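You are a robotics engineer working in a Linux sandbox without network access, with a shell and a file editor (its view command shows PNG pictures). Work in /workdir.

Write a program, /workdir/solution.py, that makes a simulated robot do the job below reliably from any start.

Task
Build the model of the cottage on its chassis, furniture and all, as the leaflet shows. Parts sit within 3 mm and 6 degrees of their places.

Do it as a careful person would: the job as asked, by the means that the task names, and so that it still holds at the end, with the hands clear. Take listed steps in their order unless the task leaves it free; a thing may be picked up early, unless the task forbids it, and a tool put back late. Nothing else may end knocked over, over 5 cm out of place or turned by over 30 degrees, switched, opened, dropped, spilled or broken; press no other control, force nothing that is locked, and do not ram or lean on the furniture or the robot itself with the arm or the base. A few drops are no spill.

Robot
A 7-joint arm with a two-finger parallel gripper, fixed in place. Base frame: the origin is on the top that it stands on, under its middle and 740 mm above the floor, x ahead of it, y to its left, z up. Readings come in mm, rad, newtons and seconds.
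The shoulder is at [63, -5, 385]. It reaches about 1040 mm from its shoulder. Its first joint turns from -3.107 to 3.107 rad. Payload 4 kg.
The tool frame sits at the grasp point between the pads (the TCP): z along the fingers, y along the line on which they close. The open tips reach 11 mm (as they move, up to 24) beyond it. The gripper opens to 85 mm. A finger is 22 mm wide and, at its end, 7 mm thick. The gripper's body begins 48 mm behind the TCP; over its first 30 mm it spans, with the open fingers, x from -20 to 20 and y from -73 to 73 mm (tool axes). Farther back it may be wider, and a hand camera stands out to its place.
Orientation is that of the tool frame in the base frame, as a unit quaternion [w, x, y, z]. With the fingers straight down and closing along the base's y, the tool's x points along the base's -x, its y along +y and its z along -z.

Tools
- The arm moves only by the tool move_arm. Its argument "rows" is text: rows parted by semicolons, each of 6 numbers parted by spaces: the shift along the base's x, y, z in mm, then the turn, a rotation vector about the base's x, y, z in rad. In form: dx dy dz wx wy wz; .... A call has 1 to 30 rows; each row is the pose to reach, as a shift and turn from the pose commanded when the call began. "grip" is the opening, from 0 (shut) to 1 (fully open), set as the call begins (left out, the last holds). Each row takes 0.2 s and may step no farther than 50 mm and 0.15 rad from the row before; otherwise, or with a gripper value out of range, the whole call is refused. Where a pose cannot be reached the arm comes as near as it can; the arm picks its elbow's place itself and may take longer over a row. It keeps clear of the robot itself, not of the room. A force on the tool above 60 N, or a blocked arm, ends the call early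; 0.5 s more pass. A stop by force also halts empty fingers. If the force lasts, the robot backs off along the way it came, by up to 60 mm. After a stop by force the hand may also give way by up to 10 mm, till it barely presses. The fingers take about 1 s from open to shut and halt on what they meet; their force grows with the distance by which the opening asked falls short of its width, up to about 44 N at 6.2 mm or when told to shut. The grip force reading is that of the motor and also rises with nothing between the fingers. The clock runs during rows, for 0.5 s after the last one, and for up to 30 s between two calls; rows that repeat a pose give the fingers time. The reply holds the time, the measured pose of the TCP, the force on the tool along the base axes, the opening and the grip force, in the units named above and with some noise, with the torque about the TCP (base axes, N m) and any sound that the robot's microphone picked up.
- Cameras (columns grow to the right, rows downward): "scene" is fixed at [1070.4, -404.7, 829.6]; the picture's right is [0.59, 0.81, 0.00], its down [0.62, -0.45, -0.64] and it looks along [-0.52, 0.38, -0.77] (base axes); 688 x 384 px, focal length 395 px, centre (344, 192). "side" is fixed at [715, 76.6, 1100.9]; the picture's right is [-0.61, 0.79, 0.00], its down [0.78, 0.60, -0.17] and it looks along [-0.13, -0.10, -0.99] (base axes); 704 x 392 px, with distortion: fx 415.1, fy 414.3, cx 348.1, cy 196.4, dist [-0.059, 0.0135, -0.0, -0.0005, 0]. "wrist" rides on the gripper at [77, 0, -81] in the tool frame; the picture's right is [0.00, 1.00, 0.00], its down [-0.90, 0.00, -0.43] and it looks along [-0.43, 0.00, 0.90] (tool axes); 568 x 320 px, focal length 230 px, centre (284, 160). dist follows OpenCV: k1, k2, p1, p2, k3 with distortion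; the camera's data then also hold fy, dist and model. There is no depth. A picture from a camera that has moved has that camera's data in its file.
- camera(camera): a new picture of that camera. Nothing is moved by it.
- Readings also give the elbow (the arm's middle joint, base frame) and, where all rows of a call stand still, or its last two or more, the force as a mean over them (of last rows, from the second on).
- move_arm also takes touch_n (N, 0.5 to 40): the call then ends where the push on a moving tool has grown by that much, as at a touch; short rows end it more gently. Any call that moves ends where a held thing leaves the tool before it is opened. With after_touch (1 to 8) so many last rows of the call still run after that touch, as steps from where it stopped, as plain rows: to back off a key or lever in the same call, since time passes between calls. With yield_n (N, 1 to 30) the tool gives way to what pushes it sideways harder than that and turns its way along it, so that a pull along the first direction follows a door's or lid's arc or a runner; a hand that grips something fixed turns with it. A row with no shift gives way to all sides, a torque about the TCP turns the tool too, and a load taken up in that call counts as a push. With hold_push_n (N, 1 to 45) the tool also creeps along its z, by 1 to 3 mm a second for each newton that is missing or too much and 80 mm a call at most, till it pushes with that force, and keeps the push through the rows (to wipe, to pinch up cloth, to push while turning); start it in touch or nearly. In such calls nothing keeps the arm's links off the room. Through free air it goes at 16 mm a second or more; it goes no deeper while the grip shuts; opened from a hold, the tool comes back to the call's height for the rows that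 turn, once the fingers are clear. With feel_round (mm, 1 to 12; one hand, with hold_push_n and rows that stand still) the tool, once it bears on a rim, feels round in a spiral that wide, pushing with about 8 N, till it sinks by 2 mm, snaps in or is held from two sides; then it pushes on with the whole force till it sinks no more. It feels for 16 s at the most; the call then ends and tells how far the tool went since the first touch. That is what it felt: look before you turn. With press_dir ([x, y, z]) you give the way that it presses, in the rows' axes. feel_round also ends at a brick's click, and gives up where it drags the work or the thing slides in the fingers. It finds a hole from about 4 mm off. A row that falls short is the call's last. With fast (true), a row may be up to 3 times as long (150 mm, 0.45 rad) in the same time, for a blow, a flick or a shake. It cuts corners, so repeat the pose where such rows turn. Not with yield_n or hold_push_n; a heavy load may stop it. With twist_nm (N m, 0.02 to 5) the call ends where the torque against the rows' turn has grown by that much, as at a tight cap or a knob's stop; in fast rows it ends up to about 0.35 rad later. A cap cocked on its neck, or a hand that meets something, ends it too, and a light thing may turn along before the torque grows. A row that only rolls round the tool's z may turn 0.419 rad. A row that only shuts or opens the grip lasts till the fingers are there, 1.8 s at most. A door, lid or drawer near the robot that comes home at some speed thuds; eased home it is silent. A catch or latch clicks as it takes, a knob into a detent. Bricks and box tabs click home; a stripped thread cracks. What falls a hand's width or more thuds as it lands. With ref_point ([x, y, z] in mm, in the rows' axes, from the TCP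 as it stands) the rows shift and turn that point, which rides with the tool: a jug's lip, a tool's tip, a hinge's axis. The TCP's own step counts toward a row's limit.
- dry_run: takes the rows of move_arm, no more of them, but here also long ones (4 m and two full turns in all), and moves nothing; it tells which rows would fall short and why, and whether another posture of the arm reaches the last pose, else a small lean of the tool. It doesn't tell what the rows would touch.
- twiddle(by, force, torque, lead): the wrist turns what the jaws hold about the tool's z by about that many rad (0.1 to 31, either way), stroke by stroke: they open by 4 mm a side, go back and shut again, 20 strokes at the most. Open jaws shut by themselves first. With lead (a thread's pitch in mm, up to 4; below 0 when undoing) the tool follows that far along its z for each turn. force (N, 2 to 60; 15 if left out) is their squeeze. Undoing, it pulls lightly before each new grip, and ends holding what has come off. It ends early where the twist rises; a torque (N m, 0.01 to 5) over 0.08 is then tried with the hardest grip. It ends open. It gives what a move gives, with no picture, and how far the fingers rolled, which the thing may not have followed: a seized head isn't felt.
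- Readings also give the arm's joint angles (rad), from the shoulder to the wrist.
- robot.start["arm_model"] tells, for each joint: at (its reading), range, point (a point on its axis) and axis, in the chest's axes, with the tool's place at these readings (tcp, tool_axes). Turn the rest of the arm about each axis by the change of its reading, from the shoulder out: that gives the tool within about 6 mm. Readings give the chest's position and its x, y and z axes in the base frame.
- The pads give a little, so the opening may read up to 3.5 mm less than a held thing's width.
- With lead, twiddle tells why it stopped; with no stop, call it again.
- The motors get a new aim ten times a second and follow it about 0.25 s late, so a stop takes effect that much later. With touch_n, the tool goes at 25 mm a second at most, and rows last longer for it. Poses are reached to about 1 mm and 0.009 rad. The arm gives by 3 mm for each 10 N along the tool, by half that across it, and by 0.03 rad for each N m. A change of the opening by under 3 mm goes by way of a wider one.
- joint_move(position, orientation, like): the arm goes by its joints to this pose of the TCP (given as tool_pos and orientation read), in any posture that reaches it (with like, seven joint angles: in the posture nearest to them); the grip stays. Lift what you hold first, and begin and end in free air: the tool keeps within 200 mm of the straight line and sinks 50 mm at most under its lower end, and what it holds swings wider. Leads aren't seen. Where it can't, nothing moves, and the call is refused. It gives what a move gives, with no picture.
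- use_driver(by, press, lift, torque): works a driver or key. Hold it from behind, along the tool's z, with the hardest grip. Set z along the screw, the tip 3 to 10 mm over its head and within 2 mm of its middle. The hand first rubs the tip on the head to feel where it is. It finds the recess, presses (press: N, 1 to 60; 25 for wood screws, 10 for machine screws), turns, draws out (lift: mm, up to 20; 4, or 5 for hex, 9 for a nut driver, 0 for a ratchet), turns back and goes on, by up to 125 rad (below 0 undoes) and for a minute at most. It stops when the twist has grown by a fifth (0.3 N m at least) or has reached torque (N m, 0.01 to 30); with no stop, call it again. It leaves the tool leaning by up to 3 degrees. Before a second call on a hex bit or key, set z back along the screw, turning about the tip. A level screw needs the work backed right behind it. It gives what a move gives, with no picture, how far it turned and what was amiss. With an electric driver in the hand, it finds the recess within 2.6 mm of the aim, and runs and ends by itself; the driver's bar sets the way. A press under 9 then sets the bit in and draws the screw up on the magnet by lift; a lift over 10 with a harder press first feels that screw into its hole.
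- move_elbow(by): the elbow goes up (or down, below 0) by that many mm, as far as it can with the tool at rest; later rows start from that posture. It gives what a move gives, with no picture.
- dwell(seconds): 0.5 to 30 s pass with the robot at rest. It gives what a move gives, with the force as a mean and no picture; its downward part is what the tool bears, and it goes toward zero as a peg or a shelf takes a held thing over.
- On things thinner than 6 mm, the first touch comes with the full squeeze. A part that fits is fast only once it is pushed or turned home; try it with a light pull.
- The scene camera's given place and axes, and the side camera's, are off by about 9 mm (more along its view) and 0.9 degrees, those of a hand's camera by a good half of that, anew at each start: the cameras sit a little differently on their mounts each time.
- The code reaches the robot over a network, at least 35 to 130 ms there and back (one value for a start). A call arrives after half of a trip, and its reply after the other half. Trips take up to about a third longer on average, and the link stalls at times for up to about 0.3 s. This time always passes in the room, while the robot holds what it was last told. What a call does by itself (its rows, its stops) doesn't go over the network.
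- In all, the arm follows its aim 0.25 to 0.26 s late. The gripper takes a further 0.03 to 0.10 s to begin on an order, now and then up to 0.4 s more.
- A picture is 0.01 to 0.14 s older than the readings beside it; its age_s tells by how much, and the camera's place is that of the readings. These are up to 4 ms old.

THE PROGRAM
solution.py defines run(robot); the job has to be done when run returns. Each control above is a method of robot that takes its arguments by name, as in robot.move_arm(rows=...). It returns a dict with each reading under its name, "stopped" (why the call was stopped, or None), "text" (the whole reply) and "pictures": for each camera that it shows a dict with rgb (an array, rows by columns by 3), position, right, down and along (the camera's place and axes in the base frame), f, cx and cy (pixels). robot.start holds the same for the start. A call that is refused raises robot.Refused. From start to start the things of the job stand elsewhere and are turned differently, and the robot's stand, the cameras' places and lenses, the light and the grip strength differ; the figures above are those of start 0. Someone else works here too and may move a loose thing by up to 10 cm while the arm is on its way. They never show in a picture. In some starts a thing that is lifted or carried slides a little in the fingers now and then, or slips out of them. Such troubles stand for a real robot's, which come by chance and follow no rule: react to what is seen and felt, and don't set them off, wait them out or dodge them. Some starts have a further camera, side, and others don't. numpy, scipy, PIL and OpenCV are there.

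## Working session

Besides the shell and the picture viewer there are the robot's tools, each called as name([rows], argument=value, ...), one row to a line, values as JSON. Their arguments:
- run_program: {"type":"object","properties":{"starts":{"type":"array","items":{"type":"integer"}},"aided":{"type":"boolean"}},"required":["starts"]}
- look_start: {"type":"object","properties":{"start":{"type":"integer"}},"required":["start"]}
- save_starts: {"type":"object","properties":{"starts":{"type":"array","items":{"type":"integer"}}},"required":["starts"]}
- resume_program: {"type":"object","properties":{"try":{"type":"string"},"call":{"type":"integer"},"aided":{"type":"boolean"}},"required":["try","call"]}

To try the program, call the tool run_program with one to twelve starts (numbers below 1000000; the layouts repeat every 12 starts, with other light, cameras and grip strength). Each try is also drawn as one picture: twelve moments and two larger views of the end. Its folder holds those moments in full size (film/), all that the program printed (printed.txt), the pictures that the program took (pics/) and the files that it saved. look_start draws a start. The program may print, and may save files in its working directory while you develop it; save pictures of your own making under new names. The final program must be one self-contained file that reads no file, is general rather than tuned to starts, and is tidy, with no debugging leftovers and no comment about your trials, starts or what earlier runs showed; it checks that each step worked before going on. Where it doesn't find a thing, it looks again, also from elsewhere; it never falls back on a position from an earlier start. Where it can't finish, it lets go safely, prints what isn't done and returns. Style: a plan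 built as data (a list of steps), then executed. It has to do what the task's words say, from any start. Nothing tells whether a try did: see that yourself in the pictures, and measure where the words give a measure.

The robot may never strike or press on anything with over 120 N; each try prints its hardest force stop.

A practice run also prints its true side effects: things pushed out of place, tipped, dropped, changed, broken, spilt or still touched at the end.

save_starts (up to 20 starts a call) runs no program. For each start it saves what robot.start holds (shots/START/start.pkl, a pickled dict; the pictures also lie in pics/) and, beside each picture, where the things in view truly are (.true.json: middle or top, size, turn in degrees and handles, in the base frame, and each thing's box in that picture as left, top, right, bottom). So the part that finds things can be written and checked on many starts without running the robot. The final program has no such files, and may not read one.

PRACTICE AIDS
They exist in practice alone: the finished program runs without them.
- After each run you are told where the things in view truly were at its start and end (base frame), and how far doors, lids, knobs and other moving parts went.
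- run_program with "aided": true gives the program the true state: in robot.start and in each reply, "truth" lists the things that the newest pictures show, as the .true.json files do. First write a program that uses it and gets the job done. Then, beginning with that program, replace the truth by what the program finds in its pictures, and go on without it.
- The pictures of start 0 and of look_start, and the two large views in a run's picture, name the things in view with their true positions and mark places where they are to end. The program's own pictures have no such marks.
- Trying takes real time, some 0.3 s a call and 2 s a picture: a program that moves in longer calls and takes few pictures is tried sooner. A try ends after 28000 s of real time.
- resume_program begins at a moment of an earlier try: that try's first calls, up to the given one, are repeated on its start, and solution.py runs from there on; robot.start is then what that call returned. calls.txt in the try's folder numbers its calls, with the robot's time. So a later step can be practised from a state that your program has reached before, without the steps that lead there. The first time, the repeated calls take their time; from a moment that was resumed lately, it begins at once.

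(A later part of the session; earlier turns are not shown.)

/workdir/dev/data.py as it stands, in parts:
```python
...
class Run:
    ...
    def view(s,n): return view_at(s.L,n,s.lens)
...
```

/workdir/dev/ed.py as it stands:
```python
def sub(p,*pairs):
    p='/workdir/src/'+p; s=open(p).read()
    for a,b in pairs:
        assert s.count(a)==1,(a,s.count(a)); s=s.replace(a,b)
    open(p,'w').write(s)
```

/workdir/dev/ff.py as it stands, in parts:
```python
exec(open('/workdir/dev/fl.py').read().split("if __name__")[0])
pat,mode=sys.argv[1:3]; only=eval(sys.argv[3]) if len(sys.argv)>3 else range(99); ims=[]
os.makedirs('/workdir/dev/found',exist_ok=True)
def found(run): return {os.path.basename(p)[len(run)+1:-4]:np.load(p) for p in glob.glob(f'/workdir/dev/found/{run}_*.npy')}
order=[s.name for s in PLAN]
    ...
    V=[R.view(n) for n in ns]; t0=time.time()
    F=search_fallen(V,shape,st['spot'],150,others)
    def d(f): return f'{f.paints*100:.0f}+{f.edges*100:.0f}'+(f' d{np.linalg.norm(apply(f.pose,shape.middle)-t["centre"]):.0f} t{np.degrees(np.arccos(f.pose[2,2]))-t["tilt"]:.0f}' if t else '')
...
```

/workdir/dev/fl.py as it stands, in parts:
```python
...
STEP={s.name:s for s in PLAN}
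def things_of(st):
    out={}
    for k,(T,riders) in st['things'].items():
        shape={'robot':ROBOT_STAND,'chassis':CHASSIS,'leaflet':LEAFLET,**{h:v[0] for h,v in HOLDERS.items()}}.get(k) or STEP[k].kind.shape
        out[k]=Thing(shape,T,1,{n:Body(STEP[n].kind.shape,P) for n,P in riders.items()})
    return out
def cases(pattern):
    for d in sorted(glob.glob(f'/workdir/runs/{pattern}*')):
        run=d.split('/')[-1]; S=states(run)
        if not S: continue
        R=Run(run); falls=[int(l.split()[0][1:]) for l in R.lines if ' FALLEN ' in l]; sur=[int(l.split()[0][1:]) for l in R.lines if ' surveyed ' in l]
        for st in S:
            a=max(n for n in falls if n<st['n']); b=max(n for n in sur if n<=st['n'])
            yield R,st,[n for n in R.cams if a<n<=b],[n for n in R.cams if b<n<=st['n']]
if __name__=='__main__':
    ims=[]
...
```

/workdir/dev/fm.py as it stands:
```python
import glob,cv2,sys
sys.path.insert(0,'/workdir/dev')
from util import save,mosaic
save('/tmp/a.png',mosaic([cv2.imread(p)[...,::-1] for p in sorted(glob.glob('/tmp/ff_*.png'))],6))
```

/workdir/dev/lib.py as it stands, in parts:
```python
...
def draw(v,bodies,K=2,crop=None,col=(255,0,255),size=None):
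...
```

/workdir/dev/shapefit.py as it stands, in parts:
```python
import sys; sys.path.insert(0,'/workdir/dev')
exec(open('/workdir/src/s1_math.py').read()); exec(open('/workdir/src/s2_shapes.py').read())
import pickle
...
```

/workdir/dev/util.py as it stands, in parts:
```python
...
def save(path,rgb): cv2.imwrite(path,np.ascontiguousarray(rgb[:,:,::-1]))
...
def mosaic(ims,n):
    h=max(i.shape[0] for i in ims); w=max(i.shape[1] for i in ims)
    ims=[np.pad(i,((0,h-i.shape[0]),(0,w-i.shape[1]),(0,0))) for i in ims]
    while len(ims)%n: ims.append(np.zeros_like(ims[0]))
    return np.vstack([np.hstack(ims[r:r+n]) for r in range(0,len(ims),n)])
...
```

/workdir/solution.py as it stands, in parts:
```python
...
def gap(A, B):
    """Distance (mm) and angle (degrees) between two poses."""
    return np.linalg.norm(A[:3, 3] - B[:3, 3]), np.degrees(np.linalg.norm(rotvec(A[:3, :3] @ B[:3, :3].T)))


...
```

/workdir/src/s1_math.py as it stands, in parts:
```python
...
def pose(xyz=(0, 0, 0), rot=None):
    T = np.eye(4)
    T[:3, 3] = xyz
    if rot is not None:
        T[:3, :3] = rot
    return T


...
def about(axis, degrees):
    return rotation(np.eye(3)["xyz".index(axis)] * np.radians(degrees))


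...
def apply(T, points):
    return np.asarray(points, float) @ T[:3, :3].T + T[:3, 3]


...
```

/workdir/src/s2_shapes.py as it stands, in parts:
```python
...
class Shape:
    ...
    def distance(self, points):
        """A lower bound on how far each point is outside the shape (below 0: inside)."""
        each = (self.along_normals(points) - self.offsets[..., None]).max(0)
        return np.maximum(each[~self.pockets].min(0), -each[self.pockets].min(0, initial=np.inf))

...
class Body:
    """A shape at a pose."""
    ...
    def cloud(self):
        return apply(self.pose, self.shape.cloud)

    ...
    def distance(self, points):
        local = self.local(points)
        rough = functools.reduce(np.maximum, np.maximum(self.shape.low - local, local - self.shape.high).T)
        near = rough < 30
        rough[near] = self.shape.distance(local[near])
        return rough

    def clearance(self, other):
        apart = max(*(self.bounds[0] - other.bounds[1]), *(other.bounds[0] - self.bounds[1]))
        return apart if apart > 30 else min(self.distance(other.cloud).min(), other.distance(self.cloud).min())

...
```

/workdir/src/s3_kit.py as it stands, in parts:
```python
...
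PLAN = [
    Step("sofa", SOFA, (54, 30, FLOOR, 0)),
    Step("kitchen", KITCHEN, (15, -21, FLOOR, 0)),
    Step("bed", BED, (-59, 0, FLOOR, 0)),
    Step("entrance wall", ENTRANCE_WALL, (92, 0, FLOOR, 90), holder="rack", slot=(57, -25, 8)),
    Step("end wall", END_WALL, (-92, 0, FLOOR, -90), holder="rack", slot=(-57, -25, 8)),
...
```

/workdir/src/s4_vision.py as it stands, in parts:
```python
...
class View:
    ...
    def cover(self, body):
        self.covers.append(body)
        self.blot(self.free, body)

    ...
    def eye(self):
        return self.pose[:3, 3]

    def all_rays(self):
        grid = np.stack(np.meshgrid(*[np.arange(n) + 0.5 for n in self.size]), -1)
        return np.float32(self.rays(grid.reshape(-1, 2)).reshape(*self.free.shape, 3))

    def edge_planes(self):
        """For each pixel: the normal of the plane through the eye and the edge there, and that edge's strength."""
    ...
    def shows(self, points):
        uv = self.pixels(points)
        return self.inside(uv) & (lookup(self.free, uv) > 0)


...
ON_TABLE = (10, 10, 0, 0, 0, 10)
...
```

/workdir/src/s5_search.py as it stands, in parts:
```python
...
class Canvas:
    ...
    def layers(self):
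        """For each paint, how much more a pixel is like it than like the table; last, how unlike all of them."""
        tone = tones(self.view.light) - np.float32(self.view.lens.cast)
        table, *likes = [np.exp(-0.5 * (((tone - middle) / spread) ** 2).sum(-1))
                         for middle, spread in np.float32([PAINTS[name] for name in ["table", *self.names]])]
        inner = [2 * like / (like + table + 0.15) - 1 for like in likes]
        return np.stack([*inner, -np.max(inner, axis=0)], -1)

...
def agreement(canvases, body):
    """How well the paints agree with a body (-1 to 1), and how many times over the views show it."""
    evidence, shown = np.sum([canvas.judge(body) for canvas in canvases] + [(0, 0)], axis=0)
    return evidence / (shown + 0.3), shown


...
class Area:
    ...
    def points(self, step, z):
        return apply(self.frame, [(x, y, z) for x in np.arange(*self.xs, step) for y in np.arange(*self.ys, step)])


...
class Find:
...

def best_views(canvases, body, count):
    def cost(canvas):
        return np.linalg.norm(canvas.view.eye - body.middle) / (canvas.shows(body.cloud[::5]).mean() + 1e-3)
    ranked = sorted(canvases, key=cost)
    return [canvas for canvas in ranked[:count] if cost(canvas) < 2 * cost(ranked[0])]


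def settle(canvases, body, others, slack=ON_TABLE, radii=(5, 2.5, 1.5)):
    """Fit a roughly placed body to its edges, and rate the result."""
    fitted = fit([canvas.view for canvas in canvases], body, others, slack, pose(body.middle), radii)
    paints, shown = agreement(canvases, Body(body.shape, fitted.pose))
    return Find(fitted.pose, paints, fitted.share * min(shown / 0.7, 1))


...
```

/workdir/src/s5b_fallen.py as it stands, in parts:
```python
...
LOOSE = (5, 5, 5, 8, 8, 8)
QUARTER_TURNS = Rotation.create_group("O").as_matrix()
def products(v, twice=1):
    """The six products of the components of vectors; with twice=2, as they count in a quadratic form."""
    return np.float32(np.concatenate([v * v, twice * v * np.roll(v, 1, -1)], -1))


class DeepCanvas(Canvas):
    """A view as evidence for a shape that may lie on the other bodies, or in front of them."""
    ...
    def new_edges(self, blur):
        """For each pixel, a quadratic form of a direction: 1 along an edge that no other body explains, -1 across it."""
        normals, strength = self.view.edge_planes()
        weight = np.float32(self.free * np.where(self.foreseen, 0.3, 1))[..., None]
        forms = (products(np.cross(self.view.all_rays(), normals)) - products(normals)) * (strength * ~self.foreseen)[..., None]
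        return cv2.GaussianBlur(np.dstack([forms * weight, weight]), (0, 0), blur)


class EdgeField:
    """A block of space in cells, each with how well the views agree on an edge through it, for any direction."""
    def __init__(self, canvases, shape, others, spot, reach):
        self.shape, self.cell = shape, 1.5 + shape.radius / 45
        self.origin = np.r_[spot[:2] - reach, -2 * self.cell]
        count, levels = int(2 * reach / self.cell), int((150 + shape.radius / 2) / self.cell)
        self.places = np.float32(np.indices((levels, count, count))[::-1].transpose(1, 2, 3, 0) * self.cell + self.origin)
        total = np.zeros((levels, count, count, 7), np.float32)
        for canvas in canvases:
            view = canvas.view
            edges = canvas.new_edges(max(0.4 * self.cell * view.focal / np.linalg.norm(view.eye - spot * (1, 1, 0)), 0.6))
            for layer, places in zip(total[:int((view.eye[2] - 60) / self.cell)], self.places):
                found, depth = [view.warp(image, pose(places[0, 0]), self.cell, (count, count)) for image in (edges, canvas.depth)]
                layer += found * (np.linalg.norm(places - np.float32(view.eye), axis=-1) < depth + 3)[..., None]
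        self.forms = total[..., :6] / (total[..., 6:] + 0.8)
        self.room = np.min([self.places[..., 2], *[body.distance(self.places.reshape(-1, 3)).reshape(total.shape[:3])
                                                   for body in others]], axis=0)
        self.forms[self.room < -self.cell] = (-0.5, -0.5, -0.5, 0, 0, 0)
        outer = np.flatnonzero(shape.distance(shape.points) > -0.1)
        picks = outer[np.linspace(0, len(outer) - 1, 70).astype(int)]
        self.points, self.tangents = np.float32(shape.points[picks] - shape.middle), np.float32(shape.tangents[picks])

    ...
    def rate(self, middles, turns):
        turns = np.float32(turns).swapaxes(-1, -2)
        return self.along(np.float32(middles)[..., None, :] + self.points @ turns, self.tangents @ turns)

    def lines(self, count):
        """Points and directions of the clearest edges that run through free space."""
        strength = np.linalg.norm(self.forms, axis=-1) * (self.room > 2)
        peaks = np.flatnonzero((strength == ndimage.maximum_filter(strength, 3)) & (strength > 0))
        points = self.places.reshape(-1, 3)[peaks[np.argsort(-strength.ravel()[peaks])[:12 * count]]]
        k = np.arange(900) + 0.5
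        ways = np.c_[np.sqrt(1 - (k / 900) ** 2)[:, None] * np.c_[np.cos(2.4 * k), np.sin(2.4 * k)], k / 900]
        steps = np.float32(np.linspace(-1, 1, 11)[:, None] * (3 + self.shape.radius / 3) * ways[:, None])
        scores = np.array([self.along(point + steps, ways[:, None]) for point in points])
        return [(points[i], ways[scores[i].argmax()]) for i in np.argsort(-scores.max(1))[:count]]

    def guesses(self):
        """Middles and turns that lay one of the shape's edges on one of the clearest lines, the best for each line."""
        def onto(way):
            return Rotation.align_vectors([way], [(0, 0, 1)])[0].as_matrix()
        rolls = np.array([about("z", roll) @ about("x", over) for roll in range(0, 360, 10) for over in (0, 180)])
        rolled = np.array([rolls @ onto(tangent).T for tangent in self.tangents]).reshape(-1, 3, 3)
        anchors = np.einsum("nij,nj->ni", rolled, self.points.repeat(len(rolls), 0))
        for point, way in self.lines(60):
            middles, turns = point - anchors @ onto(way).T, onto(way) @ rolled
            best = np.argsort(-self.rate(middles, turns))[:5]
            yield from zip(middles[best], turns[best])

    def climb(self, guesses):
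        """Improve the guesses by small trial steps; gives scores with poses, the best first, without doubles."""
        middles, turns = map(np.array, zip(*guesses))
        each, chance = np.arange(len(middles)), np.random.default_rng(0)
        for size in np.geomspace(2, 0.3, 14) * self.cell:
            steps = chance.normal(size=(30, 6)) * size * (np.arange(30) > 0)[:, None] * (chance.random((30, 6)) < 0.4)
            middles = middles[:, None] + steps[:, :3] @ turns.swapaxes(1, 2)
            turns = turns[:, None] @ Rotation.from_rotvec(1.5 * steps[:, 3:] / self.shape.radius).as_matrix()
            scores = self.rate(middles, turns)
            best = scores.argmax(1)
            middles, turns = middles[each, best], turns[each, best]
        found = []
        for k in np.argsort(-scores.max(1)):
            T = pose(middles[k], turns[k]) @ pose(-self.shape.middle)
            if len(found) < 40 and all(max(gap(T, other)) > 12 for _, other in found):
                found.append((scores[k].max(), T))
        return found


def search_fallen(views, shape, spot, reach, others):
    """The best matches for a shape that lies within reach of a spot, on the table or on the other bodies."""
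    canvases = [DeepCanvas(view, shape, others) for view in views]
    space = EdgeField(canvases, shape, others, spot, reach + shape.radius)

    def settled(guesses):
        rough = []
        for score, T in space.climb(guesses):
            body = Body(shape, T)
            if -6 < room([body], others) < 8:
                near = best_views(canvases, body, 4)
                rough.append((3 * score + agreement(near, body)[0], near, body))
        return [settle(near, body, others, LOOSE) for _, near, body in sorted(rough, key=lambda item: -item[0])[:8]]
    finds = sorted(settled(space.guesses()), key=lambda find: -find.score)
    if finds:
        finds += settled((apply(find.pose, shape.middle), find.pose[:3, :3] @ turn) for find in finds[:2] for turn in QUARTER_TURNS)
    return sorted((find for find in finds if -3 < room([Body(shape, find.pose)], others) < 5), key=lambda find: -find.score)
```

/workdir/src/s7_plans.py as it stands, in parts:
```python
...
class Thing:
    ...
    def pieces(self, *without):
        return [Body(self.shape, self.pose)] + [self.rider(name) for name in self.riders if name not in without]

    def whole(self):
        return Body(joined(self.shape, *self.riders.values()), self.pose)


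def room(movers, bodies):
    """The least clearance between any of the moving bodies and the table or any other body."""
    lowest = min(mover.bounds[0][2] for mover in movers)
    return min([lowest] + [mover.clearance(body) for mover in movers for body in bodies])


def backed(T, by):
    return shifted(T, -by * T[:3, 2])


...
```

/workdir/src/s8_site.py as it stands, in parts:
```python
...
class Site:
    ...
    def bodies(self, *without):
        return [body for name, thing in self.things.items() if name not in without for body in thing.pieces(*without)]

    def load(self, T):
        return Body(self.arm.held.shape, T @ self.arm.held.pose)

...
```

View /tmp/a.png

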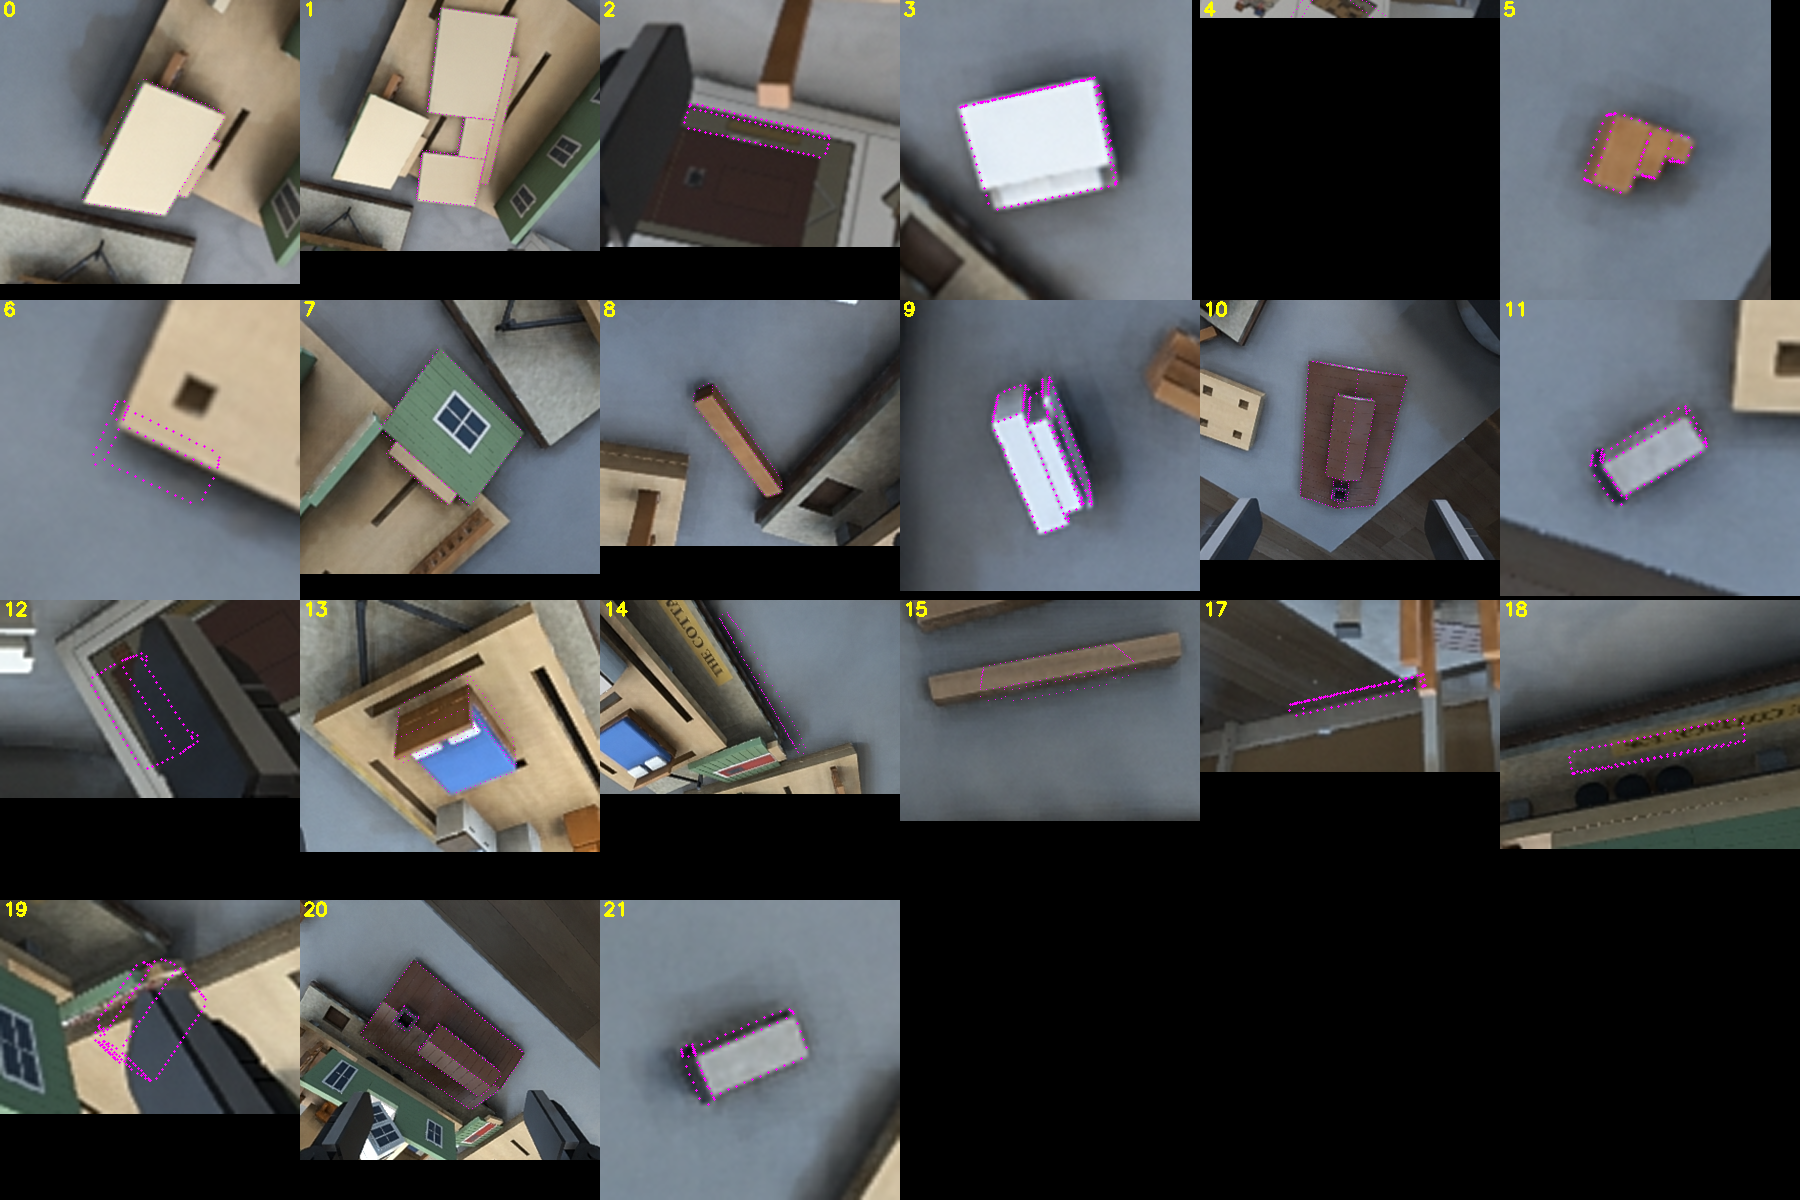

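```bash
cd /workdir; cat > /tmp/e.py <<'E'
exec(open('/workdir/dev/ed.py').read())
sub('s5b_fallen.py',
('''        """For each pixel, a quadratic form of a direction: 1 along an edge that no other body explains, -1 across it."""
        normals, strength = self.view.edge_planes()
        weight = np.float32(self.free * np.where(self.foreseen, 0.3, 1))[..., None]
        forms = (products(np.cross(self.view.all_rays(), normals)) - products(normals)) * (strength * ~self.foreseen)[..., None]
''','''        """For each pixel a quadratic form of a direction, 1 along an edge and -1 across it, and a weight; edges count
        where no other body explains them, and most beside the shape's paints."""
        normals, strength = self.view.edge_planes()
        painted = cv2.dilate(cv2.blur(-self.layers[..., -1], (3, 3)), np.ones((7, 7), np.uint8))
        strength *= ~self.foreseen * np.interp(painted, (-0.9, 0), (0.3, 1))
        weight = np.float32(self.free * np.where(self.foreseen, 0.3, 1))[..., None]
        forms = (products(np.cross(self.view.all_rays(), normals)) - products(normals)) * np.float32(strength)[..., None]
'''),
('''        return [(points[i], ways[scores[i].argmax()]) for i in np.argsort(-scores.max(1))[:count]]
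''','''        best, found = scores.max(1), []
        for _ in range(count):
            point, way = points[best.argmax()], ways[scores[best.argmax()].argmax()]
            found.append((point, way))
            best[np.linalg.norm(np.cross(points - point, way), axis=1) < 1.5 * self.cell] -= 0.1
            best[(points == point).all(1)] = -np.inf
        return found
'''),
("[:12 * count]]]","[:25 * count]]]"))
s=open('/workdir/dev/ff.py').read()
s=s.replace("F=search_fallen(V,shape,st['spot'],150,others)","""[v.cover(things_of(st)['leaflet'].whole()) for v in V]
    F=search_fallen(V,shape,np.array(t['centre']) if t and mode=='near' else st['spot'],15 if t and mode=='near' else 130,others)""")
open('/workdir/dev/ff.py','w').write(s)
E
python /tmp/e.py
cat > dev/ff.sh <<'E'
rm -f /tmp/ff_*; (python dev/ff.py $1 $2 "$3" > /tmp/o1 2>&1 & python dev/ff.py $1 $2 "$4" >/tmp/o2 2>&1; wait); cat /tmp/o1 /tmp/o2 | sort -n; python dev/fm.py
E
bash dev/ff.sh 017 near "(2,4,11)" "range(12,20)"
```

```text
2 post 3 3 13+47 d2 t-1 | 13+47 d2 t1 13s
4 main roof 3 20+57 d1 t-0 | 11+43 d1 t0 | -4+14 d85 t116 | -5+11 d93 t115 16s
11 chimney 9 7+80 | -4+62 24s
12 sofa 3 47+69 d1 t-1 | 38+34 d6 t1 | 33+34 d2 t80 | 34+28 d6 t32 14s
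13 bed 3 20+86 d1 t0 | -11+34 d2 t12 | -22+38 d14 t172 | -22+27 d14 t174 12s
14 entrance wall 3 6+66 d1 t0 | -5+62 d1 t5 | -35+67 d1 t0 | -1+32 d62 t-28 11s
15 end wall 8 41+84 d2 t0 | 39+65 d9 t179 | 15+82 d2 t1 | 11+65 d9 t179 13s
16 notched wall 5 27+83 d0 t0 | 14+35 d7 t176 | -4+34 d112 t19 | 9+20 d149 t34 11s
17 railing 3 23+76 d1 t1 | 32+54 d14 t136 | 31+52 d14 t46 | 23+57 d10 t179 12s
18 post 4 4 -1+84 d1 t-1 | -1+84 d1 t0 | 11+58 d4 t-1 | 5+56 d3 t0 10s
19 window 6 41+32 d20 t79 11s
```

View /tmp/a.png

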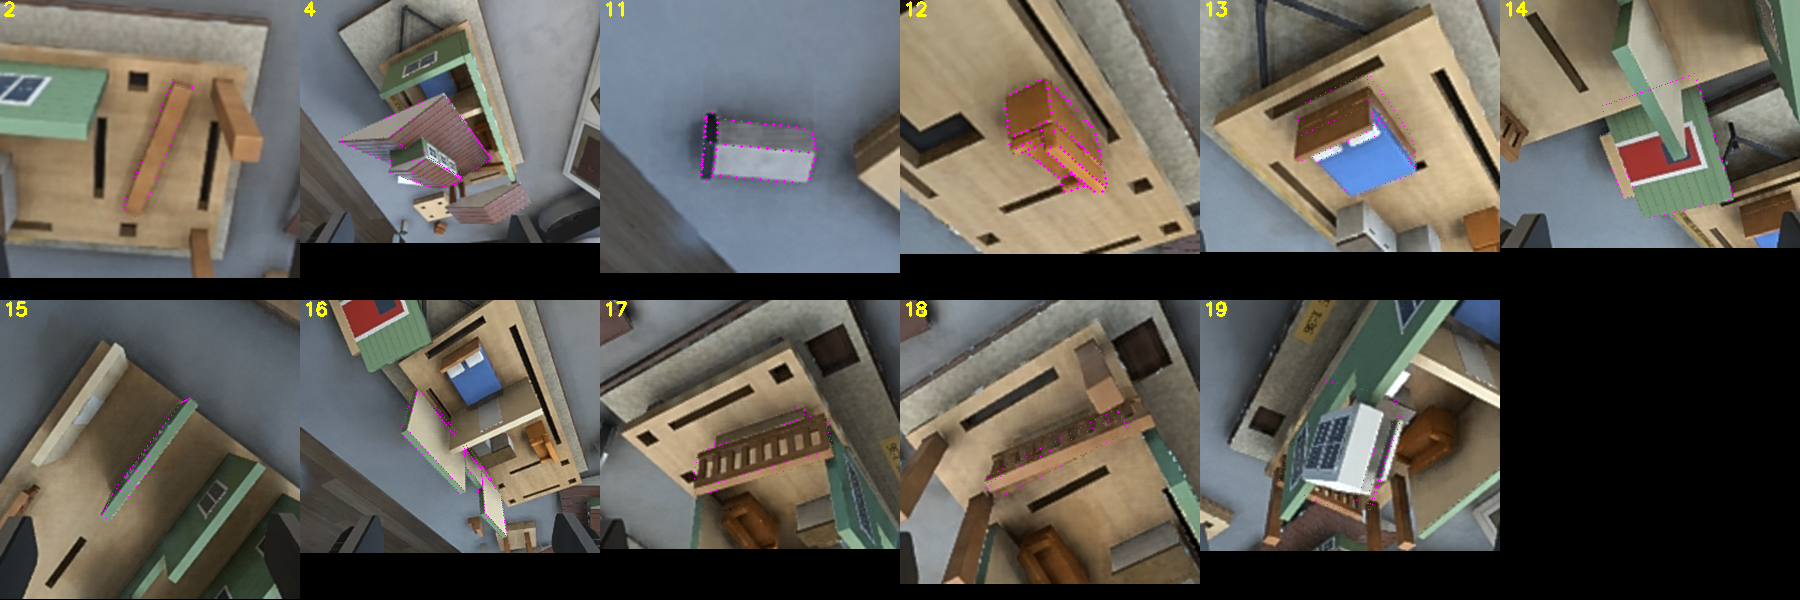

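```bash
cd /workdir; sed -i 's|int((150 + shape.radius / 2) / self.cell)|int((180 + shape.radius / 4) / self.cell)|' src/s5b_fallen.py; bash dev/ff.sh 017 ring "range(0,11)" "range(11,22)"; python -m cProfile -s tottime dev/ff.py 017 ring "(7,)" | head -24 | cut -c1-140
```

```text
0 entrance wall 6 43+68 d10 t61 | 40+41 d3 t5 | 32+31 d8 t42 | 13+35 d24 t26 21s
1 notched wall 6 42+80 d2 t2 | 29+65 d10 t1 | 19+43 d31 t2 | 14+44 d59 t2 19s
2 post 3 3 13+56 d2 t0 | 13+47 d2 t1 19s
3 window 6 42+84 d1 t6 | 45+79 d0 t-2 | 44+78 d0 t2 | 46+58 d9 t43 22s
4 main roof 3 -8+11 d139 t102 | -12+14 d238 t124 | -19+17 d122 t46 | -21+11 d123 t46 18s
5 steps 6 55+76 | 48+49 | 45+48 | 44+26 24s
6 chimney 6 11+37 | 18+27 | 13+27 25s
7 end wall 6 15+83 d0 t-1 | 9+56 d8 t-18 | 9+39 d25 t-7 | 4+42 d11 t-19 16s
8 post 2 4 57+85 d0 t0 | 56+85 d0 t-0 | 58+62 d0 t0 | 51+54 d2 t-0 15s
9 window 6 52+92 d0 t1 | 54+75 d2 t177 | 46+73 d2 t5 | 49+66 d3 t179 17s
10 main roof 6 47+66 d1 t0 | 40+52 d1 t0 | 32+32 d20 t14 | 35+23 d15 t7 13s
11 chimney 6 3+85 | -1+75 25s
12 sofa 3 48+69 d1 t-1 | 40+27 d3 t122 | 29+35 d3 t13 | 34+28 d6 t32 19s
13 bed 3 20+86 d1 t0 | -10+36 d2 t12 | -22+26 d13 t174 | -23+24 d15 t166 18s
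14 entrance wall 3 25+72 d244 t20 | 25+62 d245 t20 | 17+60 d251 t34 | 25+38 d242 t26 15s
15 end wall 5 -1+60 d142 t146 | -3+60 d149 t146 | -12+59 d142 t146 | -14+60 d149 t146 20s
16 notched wall 5 40+67 d242 t51 | 35+68 d222 t54 | 40+39 d245 t126 | 20+54 d236 t52 17s
17 railing 3 22+76 d1 t1 | 33+53 d14 t136 | 23+57 d10 t179 | 31+44 d14 t48 19s
18 post 4 4 10+56 d5 t1 | 4+41 d5 t-4 | -2+41 d10 t-0 17s
19 window 3 57+73 d89 t102 | 60+53 d86 t74 | 40+70 d85 t76 | 38+70 d88 t19 13s
20 main roof 6 19+64 d1 t-1 | 12+49 d2 t-1 | 2+28 d7 t128 | 7+22 d3 t154 14s
21 chimney 6 4+84 | 5+72 | -6+69 18s
7 end wall 6 15+83 d0 t-1 | 9+56 d8 t-18 | 9+39 d25 t-7 | 4+42 d11 t-19 16s
         1857392 function calls (1841001 primitive calls) in 17.699 seconds

   Ordered by: internal time

   ncalls  tottime  percall  cumtime  percall filename:lineno(function)
     1588    2.938    0.002    5.030    0.003 s5b_fallen.py:67(along)
      817    1.357    0.002    2.401    0.003 s2_shapes.py:125(distance)
       88    1.040    0.012    4.609    0.052 s5b_fallen.py:73(rate)
      828    0.985    0.001    0.985    0.001 {warpPerspective}
    54728    0.974    0.000    0.974    0.000 {method 'reduce' of 'numpy.ufunc' objects}
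     1600    0.878    0.001    1.306    0.001 s5b_fallen.py:8(products)
     3899    0.706    0.000    0.706    0.000 s2_shapes.py:122(local)
     3850    0.615    0.000    0.903    0.000 s2_shapes.py:72(cast)
     1589    0.472    0.000    0.472    0.000 {built-in method numpy._core._multiarray_umath.c_einsum}
     9217    0.426    0.000    1.042    0.000 s2_shapes.py:136(hides)
     1685    0.408    0.000    0.431    0.000 numeric.py:1219(roll)
        1    0.351    0.351    4.898    4.898 s5b_fallen.py:47(__init__)
      192    0.342    0.002    2.055    0.011 s4_vision.py:104(find_edges)
     1631    0.292    0.000    0.292    0.000 {built-in method _pickle.load}
    24800    0.247    0.000    0.247    0.000 {method 'astype' of 'numpy.ndarray' objects}
    21568    0.246    0.000    0.557    0.000 _linalg.py:2623(norm)
      817    0.222    0.000    0.222    0.000 {built-in method _functools.reduce}
     3780    0.161    0.000    0.202    0.000 _index_tricks_impl.py:344(__getitem__)
```

View /tmp/a.png

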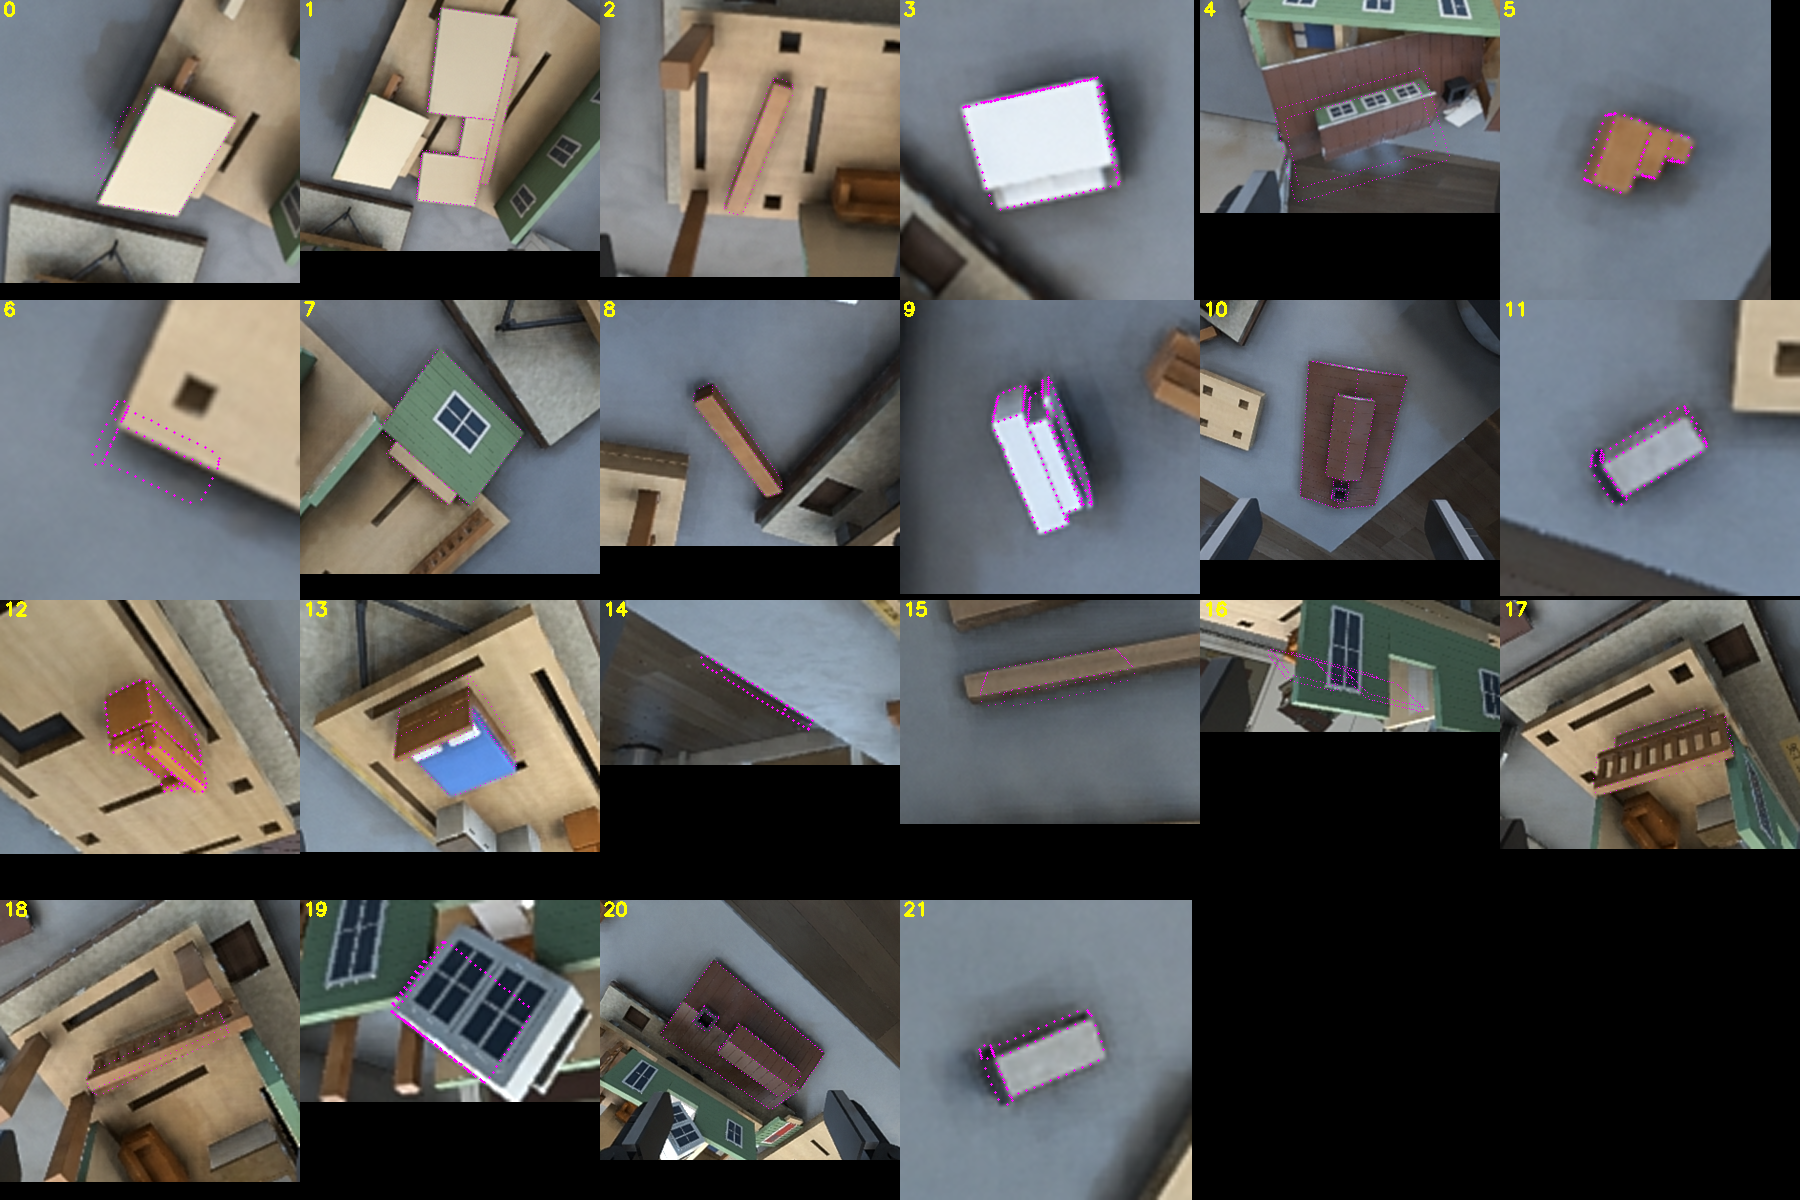

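```bash
cd /workdir; cat > /tmp/e.py <<'E'
exec(open('/workdir/dev/ed.py').read())
s=open('/workdir/src/s5b_fallen.py').read()
s=s[:s.index('def search_fallen')]+'''def borne(body, others, slack):
    """Whether a body could rest there: it cuts into nothing, and what it touches lies all round its middle."""
    contacts = [body.cloud[body.cloud[:, 2] < slack]]
    for other in others:
        if body.clearance(other) < slack:
            contacts += [body.cloud[other.distance(body.cloud) < slack], other.cloud[body.distance(other.cloud) < slack]]
    levers = (np.vstack(contacts) - body.middle) @ np.array([about("z", yaw)[0] for yaw in range(0, 360, 30)]).T
    return levers.max(0, initial=-np.inf).min() > -2 * slack and room([body], others) > -slack


def search_fallen(views, shape, spot, reach, others):
    """The best matches for a shape that lies within reach of a spot, on the table or on the other bodies."""
    canvases = [DeepCanvas(view, shape, others) for view in views]
    space = EdgeField(canvases, shape, others, spot, reach + shape.radius)

    def settled(guesses, count):
        rough, finds = [], []
        for score, T in space.climb(guesses):
            body = Body(shape, T)
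            if borne(body, others, 7):
                near = best_views(canvases, body, 4, 5)
                paints, shown = agreement(near, body)
                rough.append((3 * score + paints + min(shown, 2), near, body))
        for _, near, body in sorted(rough, key=lambda item: -item[0])[:count]:
            find = settle(near, body, others, LOOSE, 1.8)
            finds += [find] * bool(borne(Body(shape, find.pose), others, 3.5))
        return sorted(finds, key=lambda find: -find.score)

    finds = settled(space.guesses(), 12)
    for find in finds[:1]:
        shifts = np.vstack([np.zeros(3), 8 * np.eye(3), -8 * np.eye(3)])
        finds += settled([(middle, find.pose[:3, :3] @ turn) for turn in QUARTER_TURNS
                          for middle in apply(find.pose, shape.middle + shifts)], 16)
    return sorted(finds, key=lambda find: -find.score)
'''
open('/workdir/src/s5b_fallen.py','w').write(s)
sub('s5b_fallen.py',
("if len(found) < 40 and all(max(gap(T, other)) > 12 for _, other in found):","if len(found) < 100 and not any(np.abs(T - other)[:3].dot((35, 35, 35, 1)).max() < 5 for _, other in found):"),
("self.lines(60)","self.lines(80)"))
sub('s5_search.py',
('def best_views(canvases, body, count):','def best_views(canvases, body, count, spread=2):'),
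('< 2 * cost(ranked[0])','< spread * cost(ranked[0])'),
('''def settle(canvases, body, others, slack=ON_TABLE, radii=(5, 2.5, 1.5)):
    """Fit a roughly placed body to its edges, and rate the result."""
''','''def settle(canvases, body, others, slack=ON_TABLE, enough=0.7):
    """Fit a roughly placed body to its edges, and rate the result; less, if it is not shown enough times over."""
'''),
('pose(body.middle), radii)','pose(body.middle), (5, 2.5, 1.5))'),
('min(shown / 0.7, 1)','min(shown / enough, 1)'))
s=open('/workdir/src/s7_plans.py').read()
a=s.index('def room(movers'); b=s.index('def backed(')
open('/workdir/src/s2_shapes.py','a').write('\n\n'+s[a:b].rstrip()+'\n')
open('/workdir/src/s7_plans.py','w').write(s[:a]+s[b:])
E
python /tmp/e.py; bash dev/ff.sh 017 ring "range(0,11)" "range(11,22)"
```

```text
0 entrance wall 6 41+76 d1 t-1 | 43+68 d10 t61 | 31+50 d5 t10 | 32+31 d8 t42 30s
1 notched wall 6 42+80 d2 t2 | 29+65 d10 t1 | 19+43 d31 t2 | 14+44 d59 t2 27s
2 post 3 3 14+56 d1 t0 | 13+47 d2 t1 27s
3 window 6 42+84 d1 t6 | 44+79 d0 t2 | 43+61 d1 t-6 25s
4 main roof 3 20+57 d1 t-0 | 11+43 d1 t0 | -8+32 d107 t61 | -15+21 d19 t-10 21s
5 steps 6 45+48 | 43+32 | 34+33 | 42+23 25s
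6 chimney 6 12+38 | 18+19 20s
7 end wall 6 15+83 d0 t-1 | 9+64 d11 t-36 | 11+57 d6 t-14 | -4+54 d16 t-23 23s
8 post 2 4 57+85 d0 t0 | 56+85 d0 t-0 | 59+62 d0 t-0 | 58+62 d0 t0 21s
9 window 6 52+92 d0 t1 | 54+78 d0 t179 | 49+74 d2 t5 | 50+66 d2 t176 23s
10 main roof 6 47+66 d1 t0 | 40+52 d1 t0 | 32+42 d12 t0 | 33+23 d9 t177 23s
11 chimney 6 3+86 | -2+75 | -5+72 32s
12 sofa 3 48+69 d1 t-1 | 37+33 d7 t72 | 35+33 d7 t66 | 35+33 d3 t85 27s
13 bed 3 20+86 d1 t0 | -11+35 d2 t12 | -12+33 d11 t1 | -42+19 d210 t49 27s
14 entrance wall 3 -5+62 d1 t5 | -1+58 d2 t2 | 2+50 d10 t4 | -1+33 d7 t9 22s
15 end wall 5  15s
16 notched wall 5 28+14 d263 t44 | 15+23 d230 t33 | 15+16 d238 t54 | 9+19 d228 t29 18s
17 railing 3 23+76 d1 t1 | 24+53 d16 t71 | 23+46 d28 t137 | 18+47 d1 t12 18s
18 post 4 4 5+58 d5 t1 | -1+56 d3 t0 | -6+59 d2 t2 21s
19 window 3 67+29 d201 t93 | 67+30 d193 t37 | 59+36 d197 t25 | 64+27 d195 t67 20s
20 main roof 6 19+64 d1 t-1 | 12+49 d2 t-1 | 6+24 d4 t155 | 6+24 d3 t145 22s
21 chimney 6 5+86 24s
```

```bash
cd /workdir; cat > /tmp/t.py <<'E'
exec(open('/workdir/dev/fl.py').read().split("if __name__")[0])
def found(run): return {os.path.basename(p)[len(run)+1:-4]:np.load(p) for p in glob.glob(f'/workdir/dev/found/{run}_*.npy')}
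order=[s.name for s in PLAN]
for k,(R,st,ring,close) in enumerate(cases('017')):
    if k not in (5,15,16,19): continue
    shape=STEP[st['step']].kind.shape; others=[b for t in things_of(st).values() for b in t.pieces()]; t=st['truth']
    others+=[Body(STEP[n].kind.shape,T) for n,T in found(R.name).items() if order.index(n)<order.index(st['step'])]
    V=[R.view(n) for n in (ring if len(ring)>=3 else ring+close)]
    [v.cover(things_of(st)['leaflet'].whole()) for v in V]
    C=[DeepCanvas(v,shape,others) for v in V]; S=EdgeField(C,shape,others,st['spot'],130+shape.radius)
    G=list(S.guesses()); L=S.climb(G)
    print(k,st['step'],[(round(s,2),apply(T,shape.middle).round().tolist(),int(np.degrees(np.arccos(T[2,2]))),bool(borne(Body(shape,T),others,7)),round(room([Body(shape,T)],others),1)) for s,T in L[:5]])
    T=found(R.name).get(st['step'])
    if T is not None: print('  true',S.rate(apply(T,shape.middle),T[:3,:3]),borne(Body(shape,T),others,3.5),room([Body(shape,T)],others), np.sort([abs(Body(shape,T).distance(p[None])[0]) for p,w in S.lines(80)])[:6], [v.eye.round() for v in V])
    if k==5:
        for s,T in L[:3]:
            f=settle(best_views(C,Body(shape,T),4,5),Body(shape,T),others,LOOSE,1.8); print(f.paints,f.edges,f.pose,borne(Body(shape,f.pose),others,3.5),room([Body(shape,f.pose)],others))
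E
python /tmp/t.py
```

```text
5 steps [(np.float32(0.26), [303.0, 306.0, 19.0], 12, True, np.float64(1.1)), (np.float32(0.26), [302.0, 306.0, 19.0], 15, True, np.float64(1.5)), (np.float32(0.25), [300.0, 309.0, 17.0], 31, True, np.float64(-3.0)), (np.float32(0.25), [304.0, 306.0, 21.0], 7, True, np.float64(4.4)), (np.float32(0.25), [303.0, 307.0, 19.0], 15, True, np.float64(1.6))]
0.4410887728850928 0.4234237405552356 [[  0.58  -0.81   0.08 301.98]
 [  0.82   0.58  -0.04 306.36]
 [ -0.02   0.09   1.    -2.35]
 [  0.     0.     0.     1.  ]] False -3.6447258128561164
0.4444896333799921 0.4167771895338246 [[  0.58  -0.81   0.08 301.83]
 [  0.82   0.58  -0.03 306.13]
 [ -0.02   0.09   1.    -2.37]
 [  0.     0.     0.     1.  ]] False -3.7351793970462968
0.3544228452583966 0.261433232967078 [[  0.48  -0.8    0.37 293.74]
 [  0.88   0.42  -0.24 311.61]
 [  0.04   0.44   0.9   -0.79]
 [  0.     0.     0.     1.  ]] False -6.596583824442205
15 end wall [(np.float32(0.36), [348.0, -848.0, 41.0], 142, False, np.float64(8.3)), (np.float32(0.36), [337.0, -849.0, 40.0], 142, False, np.float64(7.1)), (np.float32(0.36), [340.0, -849.0, 40.0], 141, False, np.float64(7.2)), (np.float32(0.35), [316.0, -852.0, 36.0], 38, False, np.float64(2.6)), (np.float32(0.35), [340.0, -852.0, 36.0], 38, False, np.float64(3.8))]
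  true 0.20800602 True -1.0047073364257812 [41.28 55.28 59.1  59.25 62.93 64.6 ] [array([ 351., -731.,  324.]), array([ 361., -730.,  325.]), array([ 381., -712.,  324.]), array([ 459., -522.,  238.]), array([ 318., -498.,  239.])]
16 notched wall [(np.float32(0.27), [548.0, -219.0, 260.0], 87, False, np.float64(108.6)), (np.float32(0.26), [550.0, -212.0, 279.0], 85, False, np.float64(108.9)), (np.float32(0.25), [542.0, -205.0, 289.0], 89, False, np.float64(107.4)), (np.float32(0.25), [444.0, -134.0, 215.0], 89, False, np.float64(33.7)), (np.float32(0.25), [541.0, -206.0, 283.0], 88, False, np.float64(100.9))]
  true 0.16627741 True -0.1913299560546875 [ 27.07  42.47  80.6   88.11  95.63 103.15] [array([ 552., -235.,  237.]), array([ 552., -143.,  177.]), array([ 261., -511.,  282.]), array([ 459., -510.,  281.]), array([ 456., -169.,  281.])]
19 window [(np.float32(0.19), [282.0, -299.0, 106.0], 75, True, np.float64(-2.6)), (np.float32(0.19), [285.0, -301.0, 108.0], 73, True, np.float64(2.0)), (np.float32(0.19), [280.0, -299.0, 104.0], 65, True, np.float64(-0.7)), (np.float32(0.19), [284.0, -299.0, 111.0], 116, False, np.float64(4.2)), (np.float32(0.19), [285.0, -301.0, 110.0], 78, False, np.float64(0.0))]
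```

```bash
cd /workdir; cat > /tmp/e.py <<'E'
exec(open('/workdir/dev/ed.py').read())
sub('s5b_fallen.py',
("self.forms = total[..., :6] / (total[..., 6:] + 0.8)","self.forms = total[..., :6] / (total[..., 6:] + 0.8) * (total[..., 6:] / 2 - 0.4).clip(0, 1)"),
("""* (self.room > 2)
        peaks = np.flatnonzero((strength == ndimage.maximum_filter(strength, 3)) & (strength > 0))""",
"""* (self.room > 2) * (self.room < min(2 * self.shape.radius, 85))
        peaks = np.flatnonzero(strength >= ndimage.maximum_filter(strength, 5).clip(1e-6))"""),
("""            best[np.linalg.norm(np.cross(points - point, way), axis=1) < 1.5 * self.cell] -= 0.1
""","""            best[np.linalg.norm(np.cross(points - point, way), axis=1) < 1.5 * self.cell] -= 0.08
            best[np.linalg.norm(points - point, axis=1) < self.shape.radius] -= 0.02
"""),
("if len(found) < 100 and not any(","if not any("),
("[:5]\n            yield","[:4]\n            yield"))
E
python /tmp/e.py; bash dev/ff.sh 017 ring "(0,2,4,5,11)" "(14,15,16,18,19)"
```

```text
0 entrance wall 6 41+76 d1 t-1 | 43+68 d10 t61 | 34+40 d9 t45 | -28+76 d1 t-1 31s
2 post 3 3 13+55 d2 t0 | 13+47 d2 t1 29s
4 main roof 3 20+56 d1 t-0 | 11+43 d1 t0 | 2+22 d7 t-1 | -3+23 d43 t0 26s
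5 steps 6 48+49 | 46+48 | 45+35 | 42+25 32s
11 chimney 6 3+86 | -1+74 | -5+72 34s
14 entrance wall 3 6+67 d1 t0 | -5+61 d1 t5 | 1+43 d10 t2 | -10+44 d18 t32 27s
15 end wall 5 40+87 d1 t1 | 37+72 d9 t179 | 13+87 d1 t1 | 31+65 d8 t5 28s
16 notched wall 5 27+83 d0 t0 | 10+51 d217 t52 | 11+40 d270 t51 | 9+40 d222 t53 29s
18 post 4 4 38+45 d177 t-0 | 18+24 d177 t14 | 5+37 d178 t-5 | -8+47 d15 t-1 29s
19 window 3 71+25 d200 t14 | 64+29 d194 t67 | 51+33 d199 t35 | 55+22 d205 t85 31s
```

```bash
cd /workdir; cat > /tmp/t.py <<'E'
exec(open('/workdir/dev/fl.py').read().split("if __name__")[0])
for k,(R,st,ring,close) in enumerate(cases('017')):
    if k not in (5,): continue
    shape=STEP[st['step']].kind.shape; others=[b for t in things_of(st).values() for b in t.pieces()]; t=st['truth']
    V=[R.view(n) for n in ring+close]
    old=borne
    borne=lambda *a: True
    F=search_fallen(V,shape,np.array([303,306,19.]),15,others)
    for f in F[:3]: print(f.paints,f.edges,f.pose,old(Body(shape,f.pose),others,3.5),room([Body(shape,f.pose)],others))
    b=Body(shape,F[0].pose)
    save('/tmp/a.png',mosaic([draw(v,[b],2,crop=b,size=300) for v in V if v.shows(b.middle)],5))
E
python /tmp/t.py
```

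```text
0.5711983168870246 0.6296454188637282 [[  0.01  -0.82   0.58 295.19]
 [  0.02   0.58   0.82 292.7 ]
 [ -1.    -0.     0.03  13.62]
 [  0.     0.     0.     1.  ]] True -0.37644787837060356
0.5711983168870246 0.6286623127292407 [[  0.02  -0.82   0.58 295.18]
 [  0.02   0.58   0.82 292.71]
 [ -1.    -0.     0.02  13.6 ]
 [  0.     0.     0.     1.  ]] True -0.41038365202999927
0.5720663430669773 0.6270311737437056 [[  0.01  -0.82   0.58 295.19]
 [  0.02   0.58   0.82 292.7 ]
 [ -1.    -0.     0.02  13.64]
 [  0.     0.     0.     1.  ]] True -0.3655736978640878
```

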